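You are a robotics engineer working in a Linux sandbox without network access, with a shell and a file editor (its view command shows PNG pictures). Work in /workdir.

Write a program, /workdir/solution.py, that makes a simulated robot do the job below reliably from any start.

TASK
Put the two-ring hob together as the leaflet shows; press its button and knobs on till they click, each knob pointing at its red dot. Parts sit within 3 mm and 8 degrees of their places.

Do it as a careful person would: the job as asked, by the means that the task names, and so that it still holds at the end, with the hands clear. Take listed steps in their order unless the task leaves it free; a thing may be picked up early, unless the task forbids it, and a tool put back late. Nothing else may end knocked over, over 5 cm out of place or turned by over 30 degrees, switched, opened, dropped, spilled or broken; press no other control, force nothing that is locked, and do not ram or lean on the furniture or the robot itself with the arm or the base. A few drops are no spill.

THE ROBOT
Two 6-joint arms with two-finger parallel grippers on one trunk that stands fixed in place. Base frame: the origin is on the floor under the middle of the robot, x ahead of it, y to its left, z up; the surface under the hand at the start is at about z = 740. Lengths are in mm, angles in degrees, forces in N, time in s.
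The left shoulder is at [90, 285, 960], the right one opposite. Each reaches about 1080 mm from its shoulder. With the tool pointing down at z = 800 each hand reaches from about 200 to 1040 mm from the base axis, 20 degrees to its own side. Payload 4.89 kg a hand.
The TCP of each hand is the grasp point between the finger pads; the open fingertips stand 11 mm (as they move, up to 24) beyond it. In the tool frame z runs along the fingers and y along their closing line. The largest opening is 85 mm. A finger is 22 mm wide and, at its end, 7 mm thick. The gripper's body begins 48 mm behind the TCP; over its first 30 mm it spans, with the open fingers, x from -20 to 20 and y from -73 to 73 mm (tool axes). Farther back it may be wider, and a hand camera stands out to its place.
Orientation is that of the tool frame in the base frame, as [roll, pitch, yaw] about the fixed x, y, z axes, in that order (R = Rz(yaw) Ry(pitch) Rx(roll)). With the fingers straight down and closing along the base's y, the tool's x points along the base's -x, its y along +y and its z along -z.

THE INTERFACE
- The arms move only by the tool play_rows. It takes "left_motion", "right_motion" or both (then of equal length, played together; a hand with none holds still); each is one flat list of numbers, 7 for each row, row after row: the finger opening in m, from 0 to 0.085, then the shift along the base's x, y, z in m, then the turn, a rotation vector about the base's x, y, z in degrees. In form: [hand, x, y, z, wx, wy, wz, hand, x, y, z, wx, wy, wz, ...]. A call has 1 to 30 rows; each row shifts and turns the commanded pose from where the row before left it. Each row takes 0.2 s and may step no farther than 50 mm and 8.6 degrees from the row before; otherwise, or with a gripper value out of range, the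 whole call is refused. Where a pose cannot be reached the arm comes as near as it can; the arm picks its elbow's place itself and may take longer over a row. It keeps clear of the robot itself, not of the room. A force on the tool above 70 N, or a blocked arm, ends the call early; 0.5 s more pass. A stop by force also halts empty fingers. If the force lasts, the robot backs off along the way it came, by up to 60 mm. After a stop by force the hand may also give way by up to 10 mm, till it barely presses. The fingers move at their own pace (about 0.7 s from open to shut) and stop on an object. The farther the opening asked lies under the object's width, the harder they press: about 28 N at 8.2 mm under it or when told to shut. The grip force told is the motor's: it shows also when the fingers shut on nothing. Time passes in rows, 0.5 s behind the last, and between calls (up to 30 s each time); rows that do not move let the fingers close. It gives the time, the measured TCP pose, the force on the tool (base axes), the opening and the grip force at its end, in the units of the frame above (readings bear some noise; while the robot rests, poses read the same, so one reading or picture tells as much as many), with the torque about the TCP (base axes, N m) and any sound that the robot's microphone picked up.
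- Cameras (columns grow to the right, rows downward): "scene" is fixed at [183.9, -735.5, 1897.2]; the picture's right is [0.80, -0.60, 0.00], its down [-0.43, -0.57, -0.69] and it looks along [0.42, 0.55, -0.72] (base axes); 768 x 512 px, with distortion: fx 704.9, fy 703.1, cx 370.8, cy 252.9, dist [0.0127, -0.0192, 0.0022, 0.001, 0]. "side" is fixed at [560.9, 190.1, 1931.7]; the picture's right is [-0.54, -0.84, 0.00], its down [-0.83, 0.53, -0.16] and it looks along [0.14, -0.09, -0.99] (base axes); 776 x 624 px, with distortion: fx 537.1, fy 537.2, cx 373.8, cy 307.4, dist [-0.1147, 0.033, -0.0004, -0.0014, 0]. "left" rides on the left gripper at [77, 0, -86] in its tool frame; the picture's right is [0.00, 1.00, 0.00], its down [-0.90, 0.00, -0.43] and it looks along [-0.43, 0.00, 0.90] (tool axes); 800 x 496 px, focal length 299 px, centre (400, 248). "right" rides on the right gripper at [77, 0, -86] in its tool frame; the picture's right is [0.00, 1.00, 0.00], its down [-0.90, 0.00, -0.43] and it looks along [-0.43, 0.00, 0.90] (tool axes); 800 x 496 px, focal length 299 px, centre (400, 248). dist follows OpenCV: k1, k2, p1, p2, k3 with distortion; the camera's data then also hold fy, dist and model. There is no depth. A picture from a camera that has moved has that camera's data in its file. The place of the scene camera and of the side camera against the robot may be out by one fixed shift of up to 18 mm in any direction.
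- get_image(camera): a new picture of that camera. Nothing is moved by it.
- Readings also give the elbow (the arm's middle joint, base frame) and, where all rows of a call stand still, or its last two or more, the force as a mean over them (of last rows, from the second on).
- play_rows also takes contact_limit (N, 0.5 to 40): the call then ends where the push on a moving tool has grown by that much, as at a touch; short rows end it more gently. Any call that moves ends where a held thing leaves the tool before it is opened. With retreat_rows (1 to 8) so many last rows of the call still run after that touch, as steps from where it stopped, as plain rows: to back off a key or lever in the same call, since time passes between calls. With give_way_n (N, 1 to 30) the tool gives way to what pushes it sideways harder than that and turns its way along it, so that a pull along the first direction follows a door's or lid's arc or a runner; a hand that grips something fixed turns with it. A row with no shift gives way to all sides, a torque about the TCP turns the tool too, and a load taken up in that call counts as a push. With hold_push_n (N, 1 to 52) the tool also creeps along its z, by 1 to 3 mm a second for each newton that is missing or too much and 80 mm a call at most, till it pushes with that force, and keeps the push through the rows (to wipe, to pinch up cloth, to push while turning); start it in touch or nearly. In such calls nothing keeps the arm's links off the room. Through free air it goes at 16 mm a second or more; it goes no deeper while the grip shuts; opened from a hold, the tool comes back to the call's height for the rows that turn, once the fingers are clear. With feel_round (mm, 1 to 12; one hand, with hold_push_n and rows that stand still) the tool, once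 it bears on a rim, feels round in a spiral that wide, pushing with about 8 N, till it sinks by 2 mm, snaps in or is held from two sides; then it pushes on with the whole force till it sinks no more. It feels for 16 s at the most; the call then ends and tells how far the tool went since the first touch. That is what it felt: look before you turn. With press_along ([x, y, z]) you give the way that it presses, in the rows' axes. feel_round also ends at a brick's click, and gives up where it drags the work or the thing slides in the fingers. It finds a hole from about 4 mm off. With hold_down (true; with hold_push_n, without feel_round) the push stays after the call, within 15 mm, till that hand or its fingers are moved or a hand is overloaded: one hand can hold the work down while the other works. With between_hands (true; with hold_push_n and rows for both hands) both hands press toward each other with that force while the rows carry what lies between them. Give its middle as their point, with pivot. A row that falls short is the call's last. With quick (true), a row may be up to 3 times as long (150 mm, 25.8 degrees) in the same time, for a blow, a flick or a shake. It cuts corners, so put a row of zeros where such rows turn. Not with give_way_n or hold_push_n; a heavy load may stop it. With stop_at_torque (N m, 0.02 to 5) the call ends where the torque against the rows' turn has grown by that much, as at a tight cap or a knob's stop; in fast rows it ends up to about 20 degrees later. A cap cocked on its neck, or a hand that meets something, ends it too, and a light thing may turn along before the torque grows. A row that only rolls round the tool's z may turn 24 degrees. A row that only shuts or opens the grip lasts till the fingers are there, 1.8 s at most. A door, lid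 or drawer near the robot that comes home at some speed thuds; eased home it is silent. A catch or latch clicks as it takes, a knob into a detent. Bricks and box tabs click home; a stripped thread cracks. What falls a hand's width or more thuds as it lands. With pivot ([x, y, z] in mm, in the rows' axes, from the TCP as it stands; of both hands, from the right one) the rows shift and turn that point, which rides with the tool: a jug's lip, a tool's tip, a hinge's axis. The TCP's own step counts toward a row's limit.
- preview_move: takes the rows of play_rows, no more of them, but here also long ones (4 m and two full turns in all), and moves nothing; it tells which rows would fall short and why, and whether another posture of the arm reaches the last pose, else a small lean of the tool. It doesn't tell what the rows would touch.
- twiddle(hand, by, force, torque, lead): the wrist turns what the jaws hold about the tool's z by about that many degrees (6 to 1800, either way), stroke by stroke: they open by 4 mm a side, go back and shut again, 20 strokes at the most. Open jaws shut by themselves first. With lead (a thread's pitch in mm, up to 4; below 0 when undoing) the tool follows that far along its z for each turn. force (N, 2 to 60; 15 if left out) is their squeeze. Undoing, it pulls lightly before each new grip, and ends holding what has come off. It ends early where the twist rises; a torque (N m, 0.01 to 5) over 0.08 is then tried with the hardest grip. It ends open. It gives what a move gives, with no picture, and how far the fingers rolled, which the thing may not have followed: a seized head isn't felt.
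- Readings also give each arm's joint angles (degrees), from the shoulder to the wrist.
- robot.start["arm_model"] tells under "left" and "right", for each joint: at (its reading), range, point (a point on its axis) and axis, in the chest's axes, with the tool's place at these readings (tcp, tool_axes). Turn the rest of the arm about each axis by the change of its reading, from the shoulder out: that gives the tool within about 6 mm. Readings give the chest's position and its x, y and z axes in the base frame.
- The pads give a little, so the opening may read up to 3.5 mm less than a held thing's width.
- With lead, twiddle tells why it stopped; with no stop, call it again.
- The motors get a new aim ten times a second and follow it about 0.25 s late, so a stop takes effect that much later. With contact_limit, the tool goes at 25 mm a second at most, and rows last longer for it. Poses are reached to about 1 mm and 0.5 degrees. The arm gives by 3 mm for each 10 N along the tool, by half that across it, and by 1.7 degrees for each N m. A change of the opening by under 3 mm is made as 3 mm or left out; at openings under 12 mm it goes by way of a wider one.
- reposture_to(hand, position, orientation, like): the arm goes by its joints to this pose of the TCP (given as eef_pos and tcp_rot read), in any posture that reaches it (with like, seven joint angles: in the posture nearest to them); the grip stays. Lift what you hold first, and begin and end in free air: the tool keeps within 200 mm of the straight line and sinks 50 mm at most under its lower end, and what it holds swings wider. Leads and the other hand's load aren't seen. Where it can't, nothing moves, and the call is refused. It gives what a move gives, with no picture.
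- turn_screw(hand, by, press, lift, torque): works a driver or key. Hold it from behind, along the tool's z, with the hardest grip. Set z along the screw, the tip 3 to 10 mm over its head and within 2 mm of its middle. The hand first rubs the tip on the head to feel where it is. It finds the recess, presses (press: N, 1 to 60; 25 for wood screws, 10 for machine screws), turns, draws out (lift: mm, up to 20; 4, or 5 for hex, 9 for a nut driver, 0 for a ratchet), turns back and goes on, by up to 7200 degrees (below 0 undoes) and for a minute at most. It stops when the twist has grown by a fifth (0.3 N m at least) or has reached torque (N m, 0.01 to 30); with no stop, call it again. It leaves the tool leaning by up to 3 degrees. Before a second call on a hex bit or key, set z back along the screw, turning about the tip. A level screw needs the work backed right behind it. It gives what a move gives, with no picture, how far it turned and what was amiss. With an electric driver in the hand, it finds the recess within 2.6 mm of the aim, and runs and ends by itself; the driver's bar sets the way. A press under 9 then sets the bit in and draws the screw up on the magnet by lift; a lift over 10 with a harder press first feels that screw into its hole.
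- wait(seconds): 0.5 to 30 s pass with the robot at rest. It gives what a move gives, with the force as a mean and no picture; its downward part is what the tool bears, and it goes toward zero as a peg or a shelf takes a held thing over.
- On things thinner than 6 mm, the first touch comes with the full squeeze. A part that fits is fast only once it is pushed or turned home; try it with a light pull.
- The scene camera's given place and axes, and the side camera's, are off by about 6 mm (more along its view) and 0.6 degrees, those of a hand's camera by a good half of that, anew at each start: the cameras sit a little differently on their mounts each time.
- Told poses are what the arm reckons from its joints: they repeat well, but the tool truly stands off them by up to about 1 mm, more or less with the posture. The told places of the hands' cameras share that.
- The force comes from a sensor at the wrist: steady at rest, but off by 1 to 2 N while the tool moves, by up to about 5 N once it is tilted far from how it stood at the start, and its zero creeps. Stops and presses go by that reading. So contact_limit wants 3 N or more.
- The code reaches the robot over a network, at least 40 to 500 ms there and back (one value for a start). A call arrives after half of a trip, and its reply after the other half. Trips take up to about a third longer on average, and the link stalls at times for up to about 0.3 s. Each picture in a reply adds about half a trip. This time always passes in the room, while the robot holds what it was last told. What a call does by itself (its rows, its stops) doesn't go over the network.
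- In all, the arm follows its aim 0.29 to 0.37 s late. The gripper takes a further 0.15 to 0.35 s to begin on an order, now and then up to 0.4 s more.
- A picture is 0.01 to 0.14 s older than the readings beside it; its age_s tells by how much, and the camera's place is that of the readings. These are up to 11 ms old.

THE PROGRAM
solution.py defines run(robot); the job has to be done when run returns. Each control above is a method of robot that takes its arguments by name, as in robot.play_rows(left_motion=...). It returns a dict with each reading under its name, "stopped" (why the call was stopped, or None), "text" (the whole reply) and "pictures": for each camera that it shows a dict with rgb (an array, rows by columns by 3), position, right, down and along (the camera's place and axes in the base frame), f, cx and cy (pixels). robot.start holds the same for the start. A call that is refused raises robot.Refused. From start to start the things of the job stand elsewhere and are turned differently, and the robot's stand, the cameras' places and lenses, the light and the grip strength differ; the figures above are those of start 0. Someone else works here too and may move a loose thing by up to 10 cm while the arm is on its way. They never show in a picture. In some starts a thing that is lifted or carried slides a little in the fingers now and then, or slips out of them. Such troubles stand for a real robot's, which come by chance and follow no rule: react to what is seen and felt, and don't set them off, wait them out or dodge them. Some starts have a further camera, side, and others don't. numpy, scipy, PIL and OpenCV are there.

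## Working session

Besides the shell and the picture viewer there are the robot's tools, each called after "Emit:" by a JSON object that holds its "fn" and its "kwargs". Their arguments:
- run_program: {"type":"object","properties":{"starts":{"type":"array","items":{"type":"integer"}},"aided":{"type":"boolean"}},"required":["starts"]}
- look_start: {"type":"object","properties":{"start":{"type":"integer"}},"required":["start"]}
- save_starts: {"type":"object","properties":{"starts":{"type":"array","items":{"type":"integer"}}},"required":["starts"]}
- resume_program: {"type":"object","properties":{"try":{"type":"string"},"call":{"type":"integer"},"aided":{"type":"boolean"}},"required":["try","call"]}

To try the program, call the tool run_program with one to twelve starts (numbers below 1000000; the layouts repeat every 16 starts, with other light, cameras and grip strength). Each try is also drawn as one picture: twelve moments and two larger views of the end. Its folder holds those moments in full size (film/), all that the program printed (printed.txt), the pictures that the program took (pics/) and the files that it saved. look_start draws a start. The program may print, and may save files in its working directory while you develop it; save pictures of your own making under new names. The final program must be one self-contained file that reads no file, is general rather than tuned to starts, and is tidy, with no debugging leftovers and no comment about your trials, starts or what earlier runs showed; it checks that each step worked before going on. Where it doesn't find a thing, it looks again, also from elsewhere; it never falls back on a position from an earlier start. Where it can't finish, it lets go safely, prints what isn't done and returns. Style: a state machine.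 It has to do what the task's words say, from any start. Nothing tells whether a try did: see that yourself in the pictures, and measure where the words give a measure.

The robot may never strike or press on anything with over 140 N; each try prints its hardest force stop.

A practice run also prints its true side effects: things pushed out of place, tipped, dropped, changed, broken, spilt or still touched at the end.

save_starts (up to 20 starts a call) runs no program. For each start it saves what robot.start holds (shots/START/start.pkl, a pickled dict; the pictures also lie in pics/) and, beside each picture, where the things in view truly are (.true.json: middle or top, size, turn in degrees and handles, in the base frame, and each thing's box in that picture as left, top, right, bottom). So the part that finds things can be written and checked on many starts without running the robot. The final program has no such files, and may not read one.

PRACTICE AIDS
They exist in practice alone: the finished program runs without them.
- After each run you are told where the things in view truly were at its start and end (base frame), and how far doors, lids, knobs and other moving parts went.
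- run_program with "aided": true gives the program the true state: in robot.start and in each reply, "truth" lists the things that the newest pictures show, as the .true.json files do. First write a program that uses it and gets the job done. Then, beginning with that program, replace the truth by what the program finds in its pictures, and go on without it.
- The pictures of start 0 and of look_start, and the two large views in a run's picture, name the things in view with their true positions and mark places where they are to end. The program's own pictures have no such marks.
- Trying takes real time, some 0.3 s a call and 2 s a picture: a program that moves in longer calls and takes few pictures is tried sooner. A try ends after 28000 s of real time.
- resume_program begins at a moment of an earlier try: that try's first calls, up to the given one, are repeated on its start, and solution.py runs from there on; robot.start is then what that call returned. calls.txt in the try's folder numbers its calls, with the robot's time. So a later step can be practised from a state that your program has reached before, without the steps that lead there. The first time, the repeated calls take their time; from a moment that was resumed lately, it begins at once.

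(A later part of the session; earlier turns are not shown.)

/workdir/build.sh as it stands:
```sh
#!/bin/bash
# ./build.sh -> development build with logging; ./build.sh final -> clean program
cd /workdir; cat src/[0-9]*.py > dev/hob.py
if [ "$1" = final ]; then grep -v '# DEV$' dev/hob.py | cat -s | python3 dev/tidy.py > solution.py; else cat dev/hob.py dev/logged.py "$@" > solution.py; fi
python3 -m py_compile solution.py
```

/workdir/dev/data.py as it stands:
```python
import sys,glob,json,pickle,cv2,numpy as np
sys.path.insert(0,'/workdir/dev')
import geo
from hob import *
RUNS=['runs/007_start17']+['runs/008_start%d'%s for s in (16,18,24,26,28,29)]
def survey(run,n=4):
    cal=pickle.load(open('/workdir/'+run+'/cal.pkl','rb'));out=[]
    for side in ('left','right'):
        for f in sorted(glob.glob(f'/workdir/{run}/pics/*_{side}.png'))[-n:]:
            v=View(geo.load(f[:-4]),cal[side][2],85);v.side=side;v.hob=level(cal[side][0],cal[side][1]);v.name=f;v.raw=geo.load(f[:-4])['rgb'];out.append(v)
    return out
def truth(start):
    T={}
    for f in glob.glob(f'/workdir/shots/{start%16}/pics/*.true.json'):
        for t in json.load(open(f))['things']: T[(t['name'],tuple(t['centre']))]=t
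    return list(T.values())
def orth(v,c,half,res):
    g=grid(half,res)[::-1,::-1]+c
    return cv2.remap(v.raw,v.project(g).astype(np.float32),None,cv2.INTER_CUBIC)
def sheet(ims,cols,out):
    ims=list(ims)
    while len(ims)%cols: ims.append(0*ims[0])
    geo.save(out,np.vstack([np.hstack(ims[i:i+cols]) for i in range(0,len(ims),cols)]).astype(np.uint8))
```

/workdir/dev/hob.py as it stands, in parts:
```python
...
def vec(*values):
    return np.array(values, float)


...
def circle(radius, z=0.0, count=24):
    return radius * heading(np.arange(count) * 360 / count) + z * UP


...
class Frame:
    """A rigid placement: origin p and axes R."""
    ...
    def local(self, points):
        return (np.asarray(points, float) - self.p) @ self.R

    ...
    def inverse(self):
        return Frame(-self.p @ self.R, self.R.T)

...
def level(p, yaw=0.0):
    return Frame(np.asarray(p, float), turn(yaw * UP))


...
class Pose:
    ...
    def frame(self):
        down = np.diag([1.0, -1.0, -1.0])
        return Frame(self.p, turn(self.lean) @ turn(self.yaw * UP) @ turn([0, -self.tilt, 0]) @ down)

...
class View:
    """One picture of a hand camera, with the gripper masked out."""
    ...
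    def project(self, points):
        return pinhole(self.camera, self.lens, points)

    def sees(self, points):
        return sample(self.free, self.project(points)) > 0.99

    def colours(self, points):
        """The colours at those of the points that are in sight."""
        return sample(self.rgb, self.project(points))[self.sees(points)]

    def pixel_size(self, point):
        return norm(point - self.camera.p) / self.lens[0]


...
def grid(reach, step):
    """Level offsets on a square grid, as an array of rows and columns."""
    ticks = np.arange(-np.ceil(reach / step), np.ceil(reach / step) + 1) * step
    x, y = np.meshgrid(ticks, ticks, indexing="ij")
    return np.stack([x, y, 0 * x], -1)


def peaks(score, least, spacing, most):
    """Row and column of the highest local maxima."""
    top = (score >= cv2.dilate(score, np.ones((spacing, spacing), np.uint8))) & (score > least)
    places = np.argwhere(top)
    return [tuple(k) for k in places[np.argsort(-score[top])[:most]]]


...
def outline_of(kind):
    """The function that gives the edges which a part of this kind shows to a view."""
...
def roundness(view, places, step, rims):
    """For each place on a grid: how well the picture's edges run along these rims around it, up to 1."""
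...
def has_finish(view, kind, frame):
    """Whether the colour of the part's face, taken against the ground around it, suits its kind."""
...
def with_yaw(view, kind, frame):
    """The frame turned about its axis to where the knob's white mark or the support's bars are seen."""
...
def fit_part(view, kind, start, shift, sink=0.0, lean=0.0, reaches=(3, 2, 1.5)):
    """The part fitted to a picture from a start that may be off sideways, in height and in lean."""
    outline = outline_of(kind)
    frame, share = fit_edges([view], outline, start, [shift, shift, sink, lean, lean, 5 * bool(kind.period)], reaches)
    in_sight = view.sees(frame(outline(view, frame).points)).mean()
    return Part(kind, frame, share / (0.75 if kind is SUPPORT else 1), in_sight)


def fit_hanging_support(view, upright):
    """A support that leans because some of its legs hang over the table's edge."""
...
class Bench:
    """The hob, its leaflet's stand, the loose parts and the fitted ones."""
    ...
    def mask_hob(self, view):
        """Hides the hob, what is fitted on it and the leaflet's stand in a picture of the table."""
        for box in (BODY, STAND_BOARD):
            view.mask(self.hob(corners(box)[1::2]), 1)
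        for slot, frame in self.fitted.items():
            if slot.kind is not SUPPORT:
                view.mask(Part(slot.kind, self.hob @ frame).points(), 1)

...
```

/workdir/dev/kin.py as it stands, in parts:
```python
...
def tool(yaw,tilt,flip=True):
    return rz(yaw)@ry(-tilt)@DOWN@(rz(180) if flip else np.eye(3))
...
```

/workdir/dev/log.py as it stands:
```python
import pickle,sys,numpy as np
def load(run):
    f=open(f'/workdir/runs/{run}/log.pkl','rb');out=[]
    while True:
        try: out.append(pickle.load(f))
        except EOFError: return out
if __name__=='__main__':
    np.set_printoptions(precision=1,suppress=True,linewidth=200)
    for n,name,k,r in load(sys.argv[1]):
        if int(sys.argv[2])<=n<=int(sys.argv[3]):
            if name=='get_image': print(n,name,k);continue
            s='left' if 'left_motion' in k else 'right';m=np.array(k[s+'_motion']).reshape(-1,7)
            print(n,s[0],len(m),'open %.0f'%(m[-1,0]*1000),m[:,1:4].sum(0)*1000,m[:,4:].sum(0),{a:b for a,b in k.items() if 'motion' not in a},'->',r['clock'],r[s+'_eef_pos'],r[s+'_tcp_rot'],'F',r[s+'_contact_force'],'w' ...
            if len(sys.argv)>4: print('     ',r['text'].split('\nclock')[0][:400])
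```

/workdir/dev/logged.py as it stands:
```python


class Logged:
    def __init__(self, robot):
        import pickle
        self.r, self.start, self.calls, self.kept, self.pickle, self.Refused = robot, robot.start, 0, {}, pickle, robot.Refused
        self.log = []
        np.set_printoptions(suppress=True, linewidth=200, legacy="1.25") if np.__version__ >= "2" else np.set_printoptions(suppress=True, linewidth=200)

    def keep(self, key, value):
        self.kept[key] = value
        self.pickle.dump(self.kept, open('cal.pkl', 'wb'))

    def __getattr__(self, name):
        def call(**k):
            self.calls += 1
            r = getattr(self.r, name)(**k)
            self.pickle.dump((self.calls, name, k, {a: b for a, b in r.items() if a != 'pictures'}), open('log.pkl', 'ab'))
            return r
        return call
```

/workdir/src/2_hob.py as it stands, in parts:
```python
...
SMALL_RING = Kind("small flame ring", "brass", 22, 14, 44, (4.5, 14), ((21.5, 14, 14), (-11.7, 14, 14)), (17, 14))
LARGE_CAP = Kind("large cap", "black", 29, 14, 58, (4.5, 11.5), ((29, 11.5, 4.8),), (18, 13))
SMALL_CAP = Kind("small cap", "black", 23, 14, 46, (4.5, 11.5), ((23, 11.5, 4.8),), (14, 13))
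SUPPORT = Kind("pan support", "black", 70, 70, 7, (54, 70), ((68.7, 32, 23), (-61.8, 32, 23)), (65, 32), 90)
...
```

View /workdir/v/a.png

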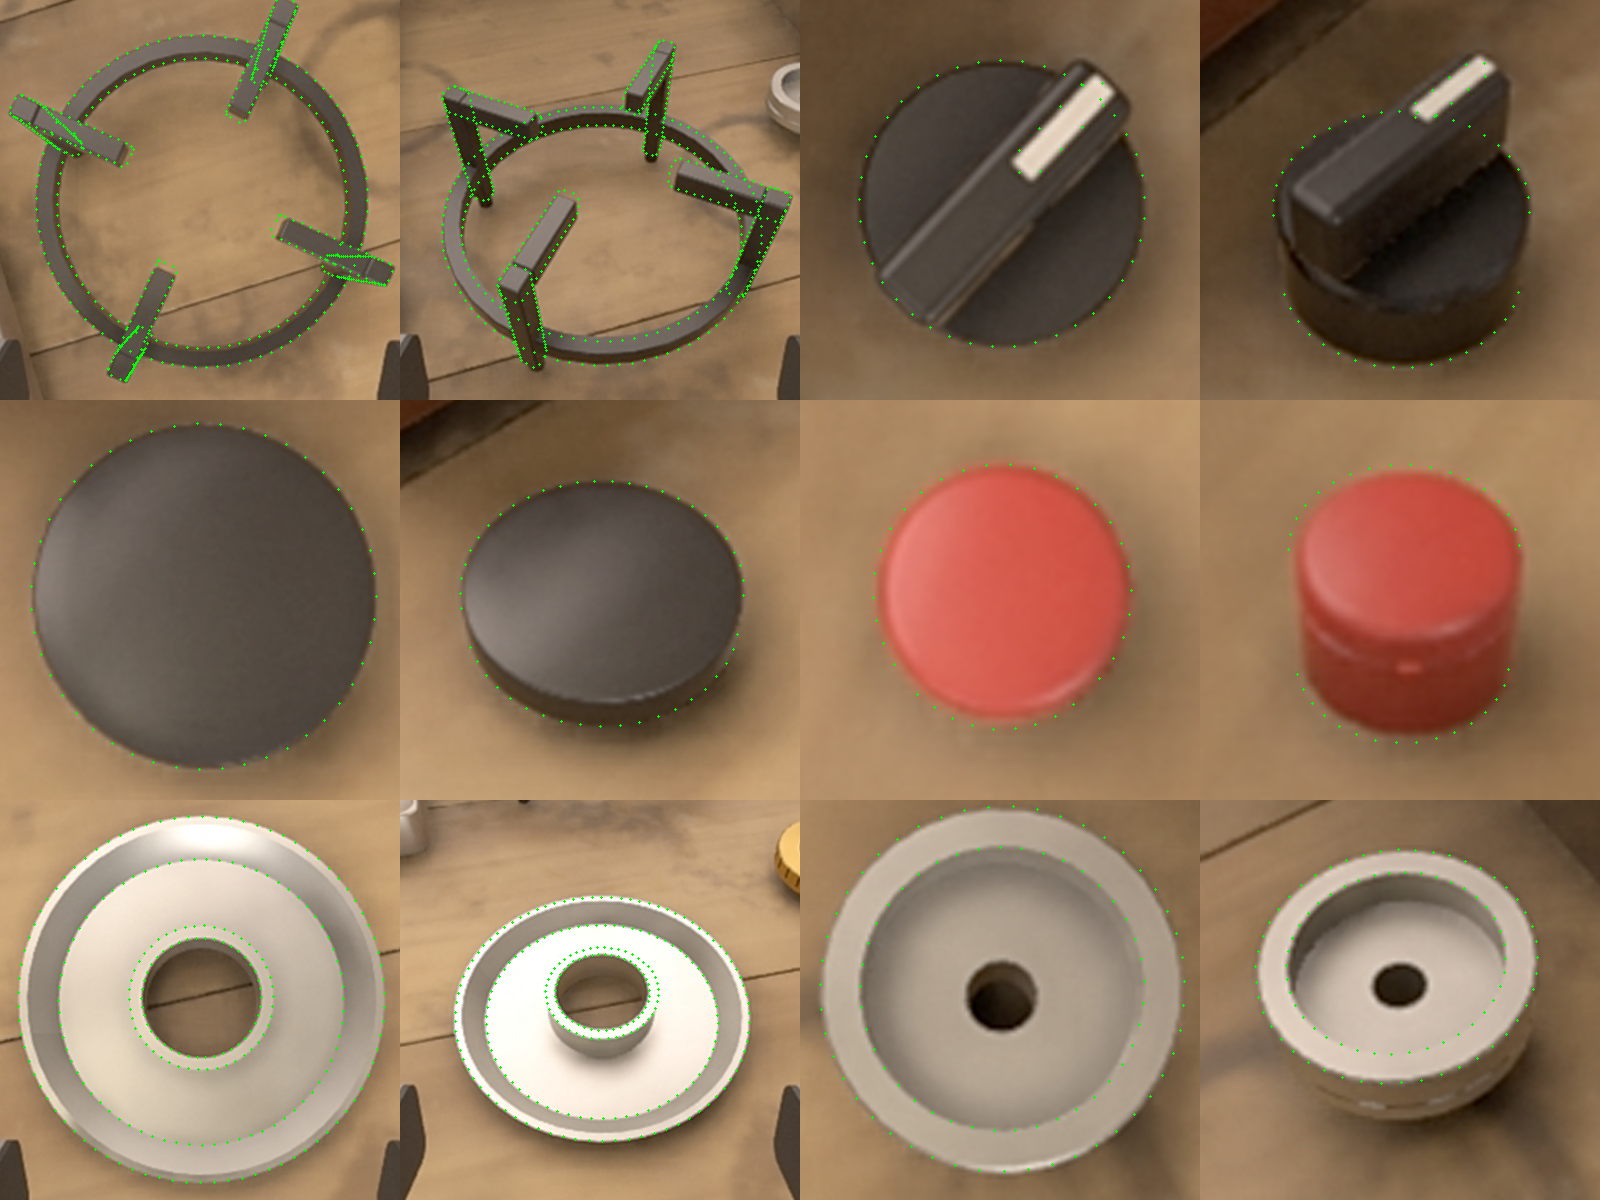

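```bash
cd /workdir && for r in 0 1 2 3 4 5; do ls runs/010_start$r/pics/*.png | sed 's/.*\///' | tr '\n' ' '; echo; echo; done | cut -c1-1500; du -sh runs/010_start0; df -h . | tail -1; cat runs/010_start0/printed.txt
```

```text
000_left.png 000_right.png 000_scene.png 000_side.png 004_left.png 011_left.png 014_left.png 016_left.png 019_left.png 021_left.png 025_left.png 027_left.png 030_left.png 032_left.png 044_right.png 046_right.png 049_right.png 051_right.png 053_right.png 057_right.png 061_right.png 065_right.png 067_right.png 074_left.png 080_left.png 085_left.png 097_left.png 105_right.png 113_right.png 117_right.png 129_right.png 132_right.png 138_right.png 142_right.png 153_right.png 161_left.png 166_left.png 172_left.png 180_left.png 183_left.png 189_left.png 193_left.png 204_left.png 212_right.png 218_right.png 223_right.png 233_right.png 237_right.png 242_right.png 248_right.png 255_right.png 261_left.png 266_left.png 270_left.png 280_left.png 283_left.png 289_left.png 293_left.png 302_left.png 306_left.png 311_left.png 316_left.png 327_left.png 332_right.png 337_right.png 339_right.png 341_right.png 343_right.png 348_left.png 350_left.png 353_left.png 355_left.png 360_right.png 364_right.png 367_right.png 369_right.png 371_right.png 376_left.png 378_left.png 380_left.png 382_left.png 388_right.png 392_right.png 394_right.png 396_right.png 398_right.png 404_left.png 407_left.png 410_left.png 412_left.png 417_right.png 423_right.png 428_right.png 438_right.png 444_left.png 449_left.png 453_left.png 461_left.png 467_right.png 472_right.png 477_right.png 484_right.png 492_left.png 497_left.png 501_left.png 511_left.png 517_right.png 523_right.png 527_right.png 536_right.png 542_left.png 547

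000_left.png 000_right.png 000_scene.png 000_side.png 004_left.png 014_left.png 017_left.png 019_left.png 022_left.png 024_left.png 028_left.png 032_left.png 034_left.png 037_left.png 051_right.png 054_right.png 056_right.png 059_right.png 061_right.png 065_right.png 067_right.png 070_right.png 072_right.png 081_left.png 088_left.png 093_left.png 105_left.png 113_right.png 119_right.png 124_right.png 135_right.png 138_right.png 144_right.png 150_right.png 158_right.png 166_left.png 171_left.png 177_left.png 188_left.png 191_left.png 197_left.png 201_left.png 212_left.png 220_right.png 225_right.png 230_right.png 240_right.png 250_left.png 256_left.png 260_left.png 271_left.png 282_right.png 287_right.png 290_right.png 292_right.png 294_right.png 301_left.png 304_left.png 306_left.png 308_left.png 319_right.png 325_right.png 329_right.png 337_right.png 344_left.png 350_left.png 355_left.png 362_left.png 368_right.png 373_right.png 378_right.png 389_right.png 394_left.png 399_left.png 404_left.png 415_left.png 420_right.png 426_right.png 431_right.png 438_right.png 443_left.png 449_left.png 453_left.png 465_left.png 470_right.png 476_right.png 480_right.png 492_right.png 500_left.png 505_left.png 509_left.png 521_left.png 

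000_left.png 000_right.png 000_scene.png 000_side.png 003_left.png 011_left.png 014_left.png 016_left.png 019_left.png 021_left.png 025_left.png 029_left.png 031_left.png 034_left.png 044_right.png 047_right.png 049_right.png 052_right.png 054_right.png 058_right.png 062_right.png 064_right.png 067_right.png 074_left.png 080_left.png 085_left.png 097_left.png 105_right.png 111_right.png 116_right.png 125_right.png 129_right.png 135_right.png 139_right.png 151_right.png 161_left.png 167_left.png 172_left.png 180_left.png 184_left.png 190_left.png 195_left.png 202_left.png 210_right.png 216_right.png 220_right.png 228_right.png 231_right.png 236_right.png 241_right.png 248_right.png 256_left.png 262_left.png 266_left.png 276_left.png 282_right.png 287_right.png 294_right.png 296_right.png 299_right.png 302_right.png 308_left.png 311_left.png 314_left.png 316_left.png 322_right.png 327_right.png 331_right.png 340_right.png 347_left.png 352_left.png 358_left.png 368_left.png 374_right.png 379_right.png 384_right.png 394_right.png 400_left.png 405_left.png 409_left.png 420_left.png 425_right.png 430_right.png 435_right.png 445_right.png 450_left.png 455_left.png 460_left.png 469_left.png 474_right.png 479_right.png 484_right.png 492_right.png 497_left.png 502_left.png 507_left.png 517_left.png 

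000_left.png 000_right.png 000_scene.png 000_side.png 004_left.png 011_left.png 014_left.png 016_left.png 019_left.png 021_left.png 025_left.png 029_left.png 031_left.png 034_left.png 045_right.png 047_right.png 050_right.png 053_right.png 055_right.png 059_right.png 061_right.png 065_right.png 067_right.png 074_left.png 080_left.png 085_left.png 097_left.png 106_right.png 112_right.png 116_right.png 128_right.png 131_right.png 137_right.png 141_right.png 153_right.png 161_left.png 167_left.png 172_left.png 183_left.png 187_left.png 192_left.png 197_left.png 204_left.png 212_right.png 219_right.png 223_right.png 234_right.png 244_left.png 249_left.png 256_left.png 266_left.png 276_right.png 281_right.png 286_right.png 293_right.png 300_left.png 306_left.png 311_left.png 321_left.png 328_right.png 334_right.png 339_right.png 347_right.png 352_left.png 357_left.png 361_left.png 369_left.png 374_right.png 379_right.png 385_right.png 395_right.png 400_left.png 406_left.png 410_left.png 419_left.png 425_right.png 428_right.png 433_right.png 437_right.png 447_right.png 452_left.png 457_left.png 461_left.png 471_left.png 

000_left.png 000_right.png 000_scene.png 000_side.png 003_left.png 011_left.png 014_left.png 016_left.png 019_left.png 021_left.png 024_left.png 027_left.png 029_left.png 032_left.png 043_right.png 045_right.png 048_right.png 050_right.png 052_right.png 056_right.png 059_right.png 061_right.png 065_right.png 071_left.png 078_left.png 083_left.png 095_left.png 103_right.png 109_right.png 114_right.png 125_right.png 128_right.png 134_right.png 139_right.png 150_right.png 161_left.png 166_left.png 174_left.png 182_left.png 185_left.png 191_left.png 195_left.png 205_left.png 213_right.png 215_right.png 219_right.png 222_right.png 226_right.png 228_right.png 234_left.png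 236_left.png 239_left.png 242_left.png 248_right.png 253_right.png 258_right.png 265_right.png 275_left.png 281_left.png 285_left.png 287_left.png 290_left.png 296_right.png 298_right.png 300_right.png 302_right.png 310_left.png 315_left.png 317_left.png 320_left.png 322_left.png 328_right.png 331_right.png 333_right.png 335_right.png 343_left.png 348_left.png 355_left.png 364_left.png 369_right.png 375_right.png 379_right.png 389_right.png 397_left.png 402_left.png 407_left.png 418_left.png 425_right.png 431_right.png 437_right.png 442_right.png 447_left.png 453_left.png 457_left.png 468_left.png 473_right.png 478_right.png 483_right.png 492_right.png 497_left.png 502_left.png 507_left.png 519_left.png 524_right.png 529_right.png 534_right.png 543_right.png 548_left.png 553_left.png 557_left.png 570_left.png 

000_left.png 000_right.png 000_scene.png 000_side.png 003_left.png 011_left.png 014_left.png 016_left.png 019_left.png 021_left.png 025_left.png 029_left.png 032_left.png 034_left.png 045_right.png 048_right.png 050_right.png 053_right.png 055_right.png 059_right.png 063_right.png 066_right.png 069_right.png 076_left.png 082_left.png 087_left.png 099_left.png 105_right.png 111_right.png 116_right.png 126_right.png 129_right.png 135_right.png 140_right.png 148_right.png 156_left.png 164_left.png 169_left.png 180_left.png 184_left.png 189_left.png 194_left.png 205_left.png 210_right.png 216_right.png 220_right.png 231_right.png 239_left.png 244_left.png 249_left.png 257_left.png 263_right.png 268_right.png 272_right.png 280_right.png 285_left.png 291_left.png 296_left.png 306_left.png 311_right.png 316_right.png 322_right.png 329_right.png 334_left.png 340_left.png 344_left.png 354_left.png 360_right.png 365_right.png 369_right.png 380_right.png 385_left.png 391_left.png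 395_left.png 404_left.png 410_right.png 415_right.png 419_right.png 428_right.png 434_left.png 439_left.png 444_left.png 454_left.png 

67M	runs/010_start0
/dev/vda        252G  2.2G   80G   3% /
right pan support: the part is no longer where it was
right pan support: the part is no longer where it was
right pan support: the part is no longer where it was
The hob is put together.
```

```bash
cd /workdir && cat > dev/shots.py <<'E'
from data import *
import log,functools
from scipy.spatial.transform import Rotation
np.set_printoptions(precision=2,suppress=True,linewidth=200)
@functools.lru_cache(None)
def index(run):
    L=log.load(run);fs=[f for f in sorted(glob.glob(f'/workdir/runs/{run}/pics/*.png'),key=lambda f:int(f.split('/')[-1].split('_')[0])) if '/000_' not in f]
    out={};last=None;k=0
    for n,name,kw,r in L:
        if name=='get_image': out[n]=(fs[k][:-4],kw['camera'],last);k+=1
        else: last=r
    return out
def shot(run,n):
    f,side,r=index(run)[n];cal=pickle.load(open(f'/workdir/runs/{run}/cal.pkl','rb'))[side]
    p=geo.load(f);v=View(p,cal[2],r[side+'_gripper_width']);v.raw=p['rgb'];v.hob=level(cal[0],cal[1]);v.side=side;v.name=f
    v.tool=Frame(vec(*r[side+'_eef_pos']),Rotation.from_euler('xyz',r[side+'_tcp_rot'],degrees=True).as_matrix());v.width=r[side+'_gripper_width']
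    return v
def overlay(v,k,f,half=None,size=400,text=''):
    half=half or (k.radius+12)/v.pixel_size(f.p)*1.1
    c=v.project(f(vec(0,0,k.height/2)));x,y=c.astype(int);z=size/(2*half)
    M=np.array([[z,0,size/2-z*x],[0,z,size/2-z*y]])
    im=cv2.warpAffine((255*(v.raw/255.)**.7).astype(np.uint8),M,(size,size),flags=cv2.INTER_CUBIC)
    P=f(outline_of(k)(v,f).points)
    for q,s in zip(v.project(P)@M[:,:2].T+M[:,2],v.sees(P)): cv2.circle(im,(int(round(q[0])),int(round(q[1]))),1,(0,255,0) if s else (255,0,0),-1)
    cv2.putText(im,text,(3,14),0,.45,(0,255,255),1)
    return im
if __name__=='__main__':
    ims=[]
    for a in sys.argv[1:]:
        r,n=a.split(':');im=geo.load(index(r)[int(n)][0])['rgb'];cv2.putText(im,a,(3,14),0,.5,(0,255,0),1);ims.append(im)
    sheet(ims,2,'/workdir/v/a.png')
E
./build.sh; python3 dev/shots.py 010_start0:290 010_start1:241 010_start4:182 010_start4:237 010_start4:269 010_start4:180; grep -n -i "contact\|touch" runs/010_start4/calls.txt | head -5; sed -n 1,20p runs/010_start4/calls.txt | cut -c1-200
```

```text
1 2.5 s play_rows
2 4.1 s play_rows
3 4.2 s get_image
4 5.6 s play_rows
5 7.5 s play_rows
6 11.2 s play_rows
7 12.6 s play_rows
8 14.7 s play_rows
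9 14.8 s get_image
10 17.0 s play_rows
11 17.1 s get_image
12 19.4 s play_rows
13 19.5 s get_image
14 22.5 s play_rows
15 22.6 s get_image
16 24.1 s play_rows
17 24.2 s get_image
18 25.6 s play_rows
19 27.3 s play_rows
20 27.4 s get_image
```

View /workdir/v/a.png

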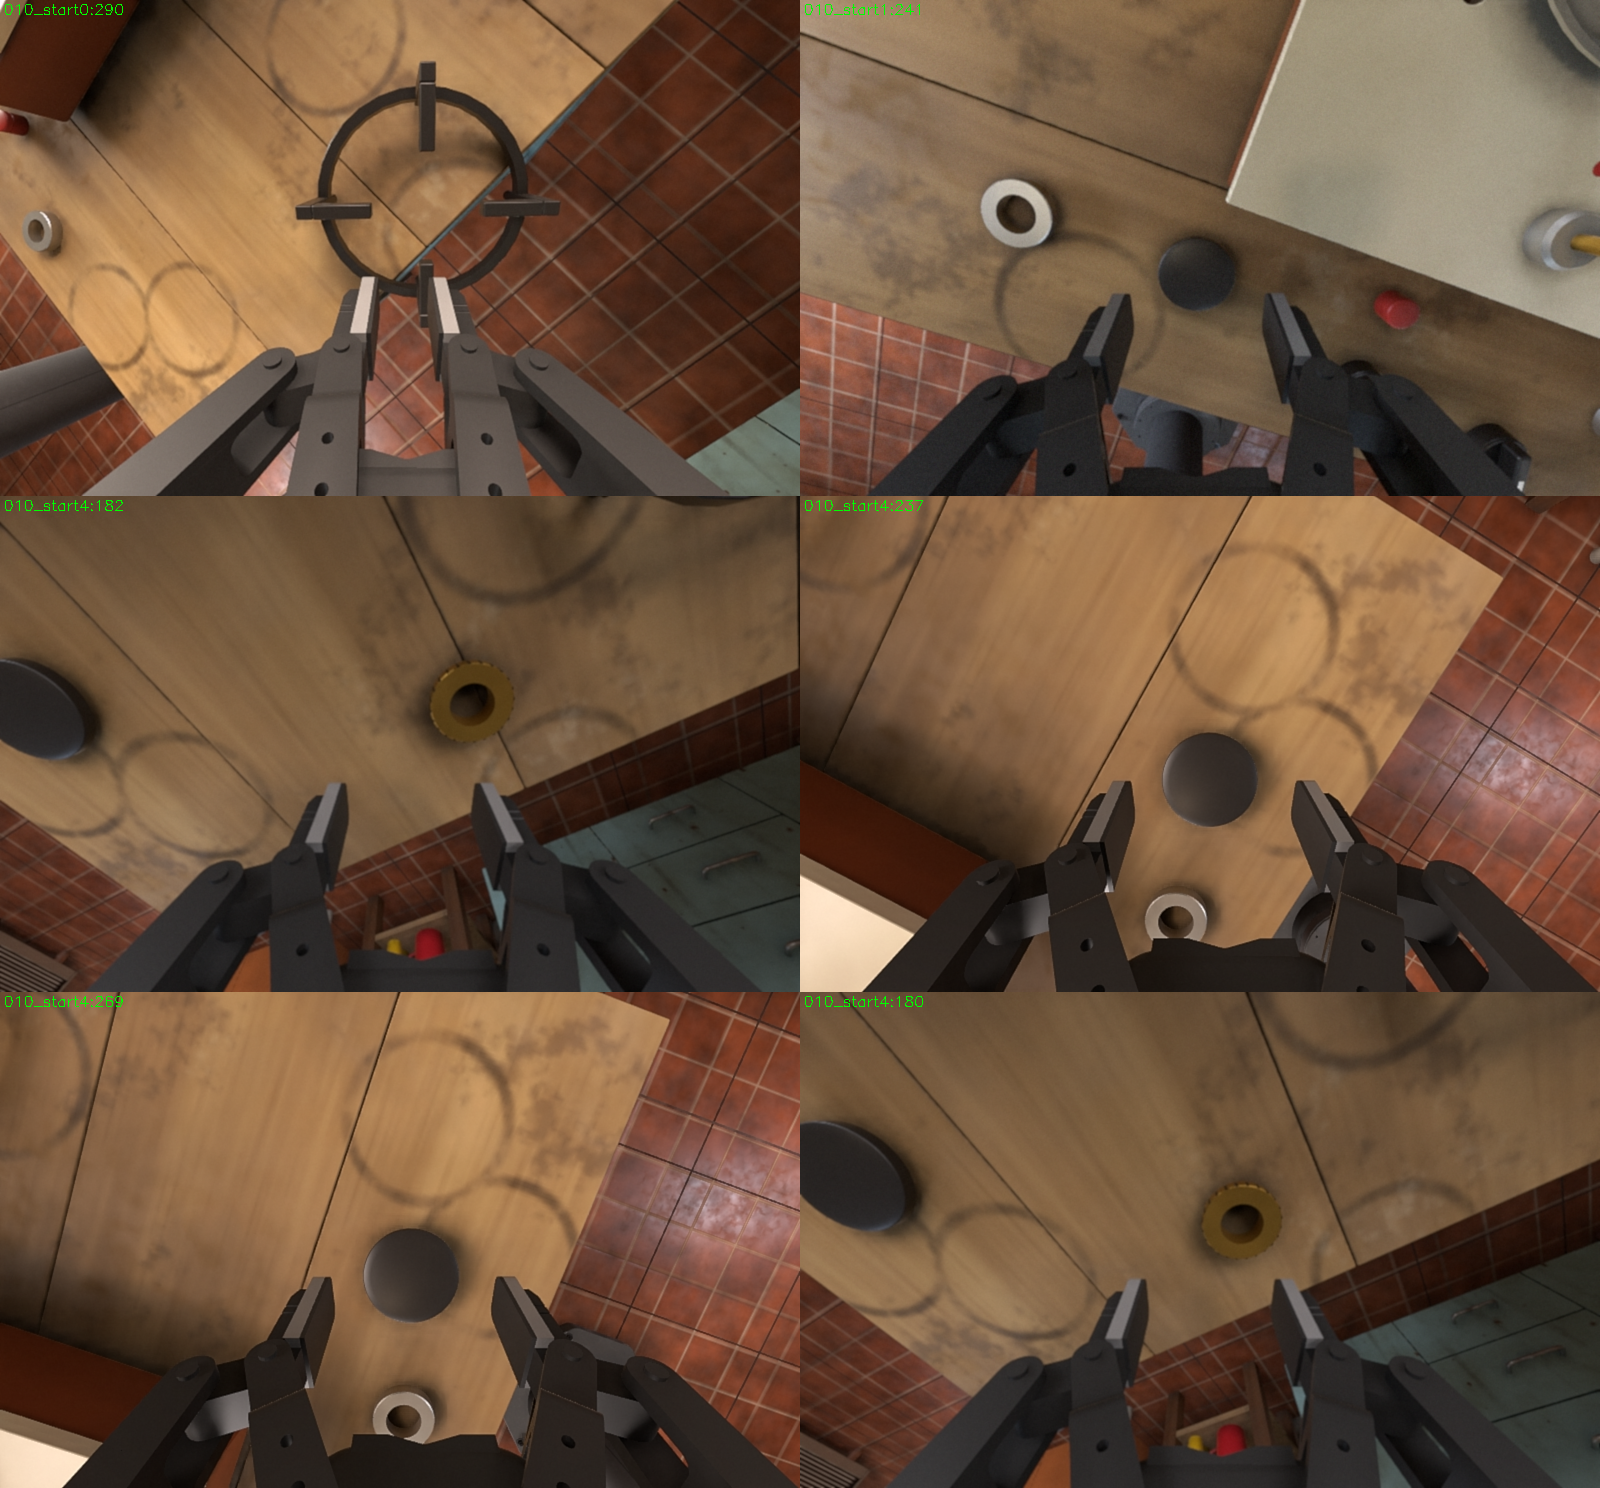

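```bash
cd /workdir/dev && cat > t10.py <<'E'
from shots import *
ims=[]
for run,n,k in (('010_start0',290,SUPPORT),('010_start1',241,SMALL_CAP),('010_start4',182,SMALL_RING),('010_start4',237,LARGE_CAP),('010_start4',269,LARGE_CAP),('010_start4',180,SMALL_RING)):
    v=shot(run,n);b=Bench(v.hob);b.mask_hob(v)
    d=v.camera.R@vec(0,0,1);c=v.camera.p+d*(b.table-v.camera.p[2])/d[2]
    step=float(np.clip(v.pixel_size(c),.7,1.2));places=c+grid(115+k.radius,step)
    sc=roundness(v,places,step,k.rims)
    print(run,n,k.name);best=None
    for pk in peaks(sc,.15,15,3):
        p=fit_part(v,k,with_yaw(v,k,Frame(places[pk])),3)
        if k is SUPPORT: p=max(p,fit_hanging_support(v,p.frame),key=lambda f:f.share)
        face=v.colours(p.frame(circle(*k.face)));ground=v.colours(p.frame(np.vstack([circle(k.radius+g) for g in (8,14,20)])))
        print('  ',round(sc[pk],2),p.frame.p,p.frame.lean,round(p.share,2),round(p.in_sight,2),has_finish(v,k,p.frame),np.log((np.median(face,0)+8)/(np.percentile(ground,65,axis=0)+8)) if len(face) else '')
        if best is None or p.share>best.share: best=p
    ims.append(overlay(v,k,best.frame,size=500))
sheet(ims,3,'../v/a.png')
E
python3 t10.py
```

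```text
010_start0 290 pan support
   0.33 [ 935.71 -359.01  731.21] [ 1.67 -6.17  0.  ] 0.33 0.89 True [-0.86 -0.72 -0.54]
   0.32 [ 934.26 -357.81  727.41] [17.15 -5.31  0.  ] 0.48 0.97 True [-1.05 -0.93 -0.7 ]
   0.19 [ 932.26 -371.63  732.72] [ 7.59  1.59 -0.  ] 0.51 0.84 False [-0.39 -0.27 -0.35]
010_start1 241 small cap
   0.88 [753.75 189.4  740.3 ] [0. 0. 0.] 0.62 1.0 True [-0.93 -0.73 -0.44]
   0.75 [755.45 294.7  740.3 ] [0. 0. 0.] 0.43 1.0 False [0.29 0.46 0.68]
   0.38 [641.1  170.87 740.3 ] [0. 0. 0.] 0.3 1.0 True [-0.71 -0.47 -0.19]
010_start4 182 small flame ring
   0.81 [ 905.68 -463.94  740.38] [0. 0. 0.] 0.66 1.0 True [-0.2  -0.25 -0.73]
   0.42 [ 895.11 -464.24  740.38] [0. 0. 0.] 0.35 1.0 True [-0.43 -0.43 -0.7 ]
   0.27 [ 954.69 -516.97  740.38] [0. 0. 0.] 0.28 1.0 True [-0.16 -0.15 -0.14]
010_start4 237 large cap
   0.93 [ 694.25 -345.    739.38] [0. 0. 0.] 0.66 1.0 True [-0.95 -0.8  -0.53]
   0.33 [ 637.7  -388.55  739.38] [0. 0. 0.] 0.26 0.81 False [0.05 0.06 0.07]
   0.33 [ 594.95 -425.11  739.38] [0. 0. 0.] 0.34 1.0 True [-0.21 -0.28 -0.02]
010_start4 269 large cap
   0.93 [ 693.88 -345.76  739.38] [0. 0. 0.] 0.51 1.0 True [-0.96 -0.81 -0.54]
   0.35 [ 636.96 -388.95  739.38] [0. 0. 0.] 0.23 0.89 False [0.03 0.04 0.04]
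   0.32 [ 580.08 -398.3   739.38] [0. 0. 0.] 0.26 1.0 False [-0.33 -0.45 -0.4 ]
010_start4 180 small flame ring
   0.83 [ 862.77 -471.09  740.38] [0. 0. 0.] 0.76 1.0 True [-0.25 -0.29 -0.76]
   0.41 [ 852.52 -470.73  740.38] [0. 0. 0.] 0.35 1.0 True [-0.41 -0.41 -0.73]
   0.34 [ 713.38 -354.16  740.38] [0. 0. 0.] 0.21 1.0 False [-0.97 -0.8  -0.49]
```

View /workdir/v/a.png

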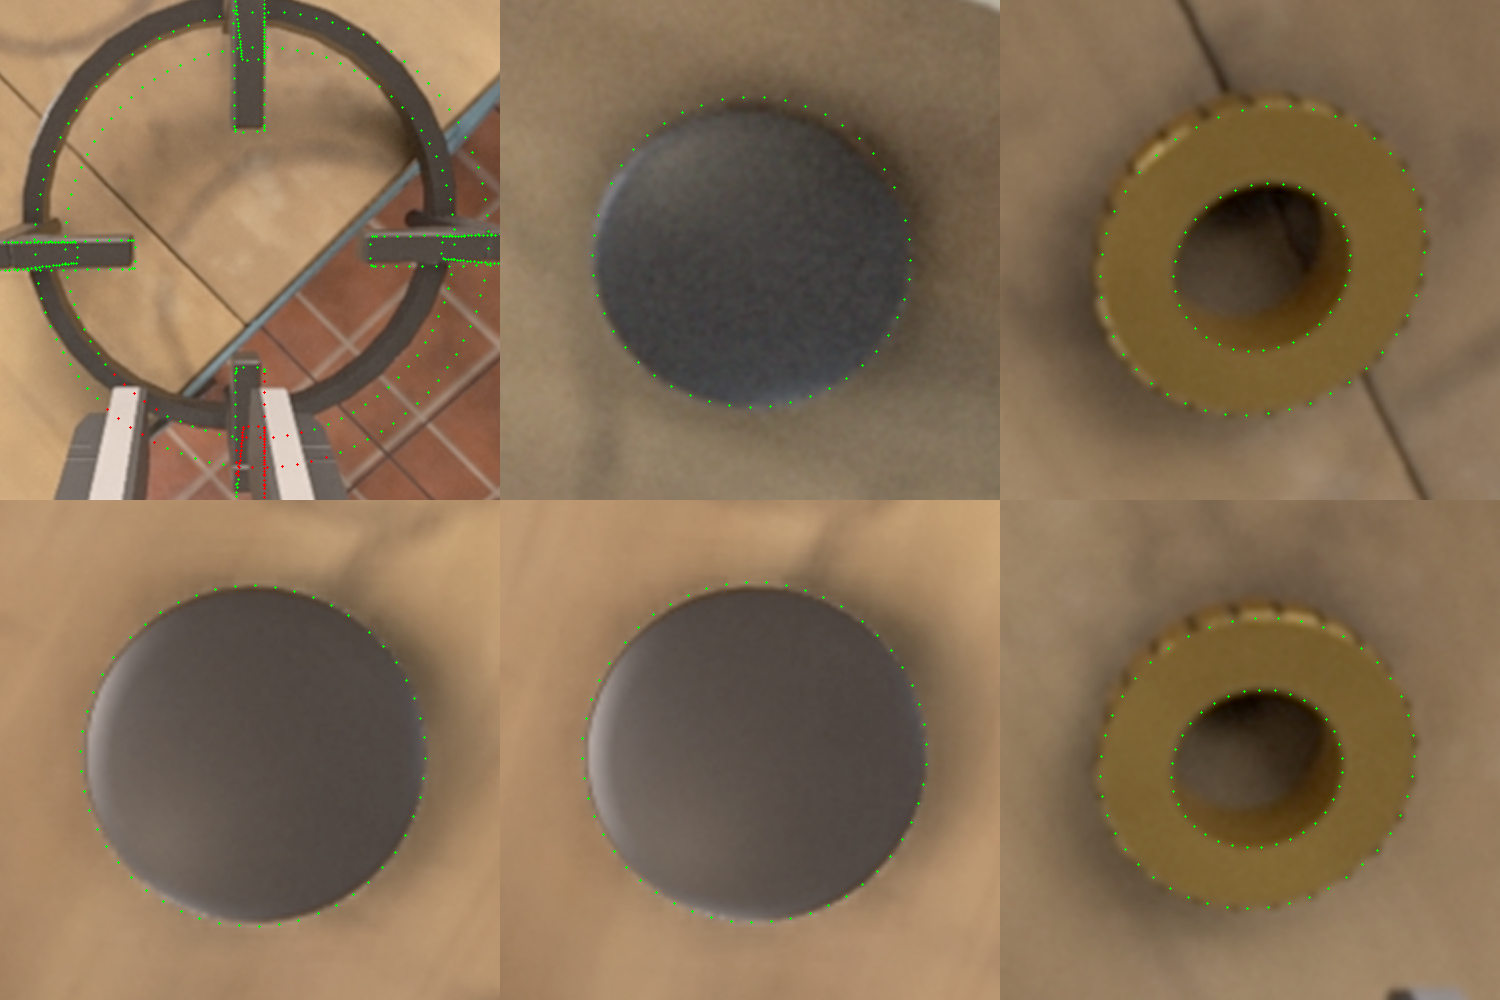

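```bash
cd /workdir && grep -A12 "left pan support" runs/010_start2/dev.txt | head -9; grep -A9 "right pan support" runs/010_start4/dev.txt | head -9; python3 dev/shots.py 010_start2:308 010_start2:313 010_start4:384 010_start4:389 010_start4:394 010_start2:323 2>&1 | tail -1; python3 dev/log.py 010_start4 379 394
```

```text
[491 #296] left pan support left  yaw -46.81 -45.2 tilt 20 cost 0.94
[505 #303]    seen [-0.4 -0.  -0.3] 0.12 0.77 0.96
[512 #308]    grip 7.9 moved [-0.4 -0.1  0.2] 0.88 held [21.8 -0.2 95.5] free [-0.   0.   0.2] [ 0.4 -0.1  0. ] 0.86
[520 #313]    in hand [-1.8  0.  -0.3] [ 1.1  1.  -0. ] 0.41 0.82 7.9
[520 #313]    hob [0.1 0.  0. ] -0.02 0.48
[530 #320]    touch at [-0.4  0.1  4.4] [ 1.1  0.5 -0.6] True None
[533 #323]    hob [ 0.1  0.  -0.1] 0.01 0.51
[533 #323]    placed [-0.7  0.8  0.2] [ 0.3 -0.1  0. ] 45.14 0.8
[533 #323] right pan support right  yaw 42.81 45.0 tilt 10 cost 0.28
[602 #371] right pan support right  yaw 29.68 44.9 tilt 20 cost 0.45
[615 #378]    seen [-0.3  0.1  0. ] 0.02 0.7 0.96
[623 #384]    grip 7.9 moved [-0.1  0.7  0.1] 0.75 held [20.1  0.5 95.5] free [ 0.  -0.   0.1] [ 0.5  0.1 -0. ] 0.76
[630 #389]    in hand [ 0.2 -0.4 -0.5] [-0.2 -0.2  0. ] 0.33 0.83 7.9
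[630 #389]    hob [-0.3  0.  -0.2] 0.0 0.38
[634 #391]    touch at [ 0.2 -0.2 15.8] [-1.3 -0.2 -2.6] True None
[637 #394]    hob [-1.5  0.3  0.1] -0.05 0.34
[637 #394]    placed [ 3.5 -0.1 12.1] [ 1.  -1.1  0. ] 44.65 0.59
[637 #394] left knob collar left  yaw -140.0 -150.0 tilt 0 cost 0.35
379 r 1 open 22 [-0.3 -0.2 -0.5] [ 0.3 -0.1  0.1] {} -> 616.4 [1004.9, -399.3, 872.3] [179.8, -19.8, 29.7] F [-2.0, -0.4, 0.1] w 21.6  
380 r 13 open 22 [ -0.4  -0.1 -49.7] [ 0.3 -0.1  0.1] {'contact_limit': 4.0} -> 619.7 [1004.7, -399.4, 822.9] [-179.6, -19.9, 29.5] F [-1.2, -0.3, 0.2] w 21.6  
381 r 1 open 22 [-0.2  0.  -0.3] [-0.3 -0.3  0.1] {} -> 620.7 [1003.7, -399.8, 822.6] [179.7, -20.2, 30.2] F [-2.0, -0.9, 0.4] w 21.6  
382 r 1 open 22 [ 0.8  0.4 -0. ] [ 0.1  0.3 -0.4] {} -> 621.6 [1005.1, -399.6, 822.7] [-179.8, -20.3, 29.5] F [-1.9, -0.6, -0.3] w 21.6  
383 r 1 open 0 [0. 0. 0.] [0. 0. 0.] {} -> 622.9 [1005.0, -399.6, 822.8] [-179.8, -20.3, 29.6] F [-2.3, -0.4, -0.2] w 7.9  
384 get_image {'camera': 'right'}
385 r 4 open 0 [-0.5  0.2 49.8] [-0.3  0.2  0. ] {} -> 624.6 [1004.4, -398.8, 872.4] [-179.7, -19.7, 29.4] F [-1.2, -0.6, -3.6] w 7.9  
386 r 5 open 0 [  0.    0.  120.2] [-0.1 -0.4  0.2] {} -> 626.5 [1004.0, -398.9, 992.0] [179.6, -19.9, 30.2] F [-1.4, -0.3, -3.0] w 7.9  
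387 r 10 open 0 [-153.7  222.4    0.6] [ 0.3 -0.2 14.9] {} -> 629.2 [850.7, -176.4, 992.7] [179.7, -20.4, 44.8] F [-1.0, -0.7, -2.4] w 7.9  
388 r 3 open 0 [ -0.4  -0.1 -75.1] [-0.1  0.2  0.3] {} -> 630.5 [850.7, -176.7, 918.1] [179.8, -20.2, 45.3] F [-1.1, -0.4, -3.4] w 7.9  
389 get_image {'camera': 'right'}
390 r 1 open 0 [ 0.8 -1.3  0. ] [ 0.2  0.2 -0.2] {} -> 631.6 [851.4, -178.6, 918.2] [-179.7, -20.1, 44.6] F [-1.5, -0.5, -2.5] w 7.9  
391 r 6 open 0 [  0.1   0.6 -20.9] [-0.  -0.2  0.3] {'contact_limit': 4.0} -> 633.8 [851.7, -178.2, 899.6] [-179.9, -20.4, 45.2] F [-1.3, -0.2, -2.6] w 7.9 stopped in row 6 (right hand): the force on the tool changed 
392 r 1 open 22 [0. 0. 0.] [0. 0. 0.] {} -> 635.4 [851.5, -177.1, 899.7] [-179.9, -20.5, 45.2] F [-1.1, -0.6, 0.4] w 21.6  
393 r 4 open 22 [ 0.  0. 50.] [-0.2  0.2 -0.2] {} -> 636.9 [851.3, -177.7, 950.5] [-179.7, -20.1, 44.6] F [-1.7, -0.5, -0.3] w 21.6  
394 get_image {'camera': 'right'}
```

```bash
cd /workdir/dev && cat > t11.py <<'E'
from shots import *
ims=[]
for run,a,b,held in (('010_start2',308,313,vec(21.8,-.2,95.5)),('010_start4',384,389,vec(20.1,.5,95.5))):
    v=shot(run,a);f=with_yaw(v,SUPPORT,Frame(v.tool(held)));p=fit_part(v,SUPPORT,f,2,.3,.7,(6,3,1.5));H=v.tool.inverse()@p.frame
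    ims.append(overlay(v,SUPPORT,p.frame,half=260,size=750,text=f'{p.share:.2f}'))
    w=shot(run,b);e=w.tool@H
    ims.append(overlay(w,SUPPORT,e,half=260,size=750))
    for args in ((1,1,2,(6,3,1.5)),(4,4,5,(12,8,6,3,1.5)),(4,4,5,(20,12,8,6,3,1.5))):
        q=fit_part(w,SUPPORT,e,*args);print(w.tool.local(q.frame.p)-H.p,q.frame.lean,q.frame.yaw-e.yaw,q.share)
sheet(ims,2,'../v/a.png')
E
python3 t11.py
```

```text
[-1.94  0.11 -0.37] [ 0.93  1.16 -0.  ] 1.2365859051718573 0.39968025579536376
[-5.01  0.02  1.59] [ 2.67  2.45 -0.  ] 1.4681733887023682 0.7109004739336493
[-5.01  0.02  1.58] [ 2.67  2.45 -0.  ] 1.475561813110538 0.7045813586097945
[ 0.17 -0.41 -0.63] [-0.22 -0.19  0.  ] 0.12658224735206147 0.3238095238095238
[-8.09 -0.31  1.77] [-4.53  4.02  0.  ] 0.1309574921107739 0.7418065547561951
[-8.09 -0.31  1.76] [-4.51  4.03  0.  ] 0.14647890029893773 0.7354116706634692
```

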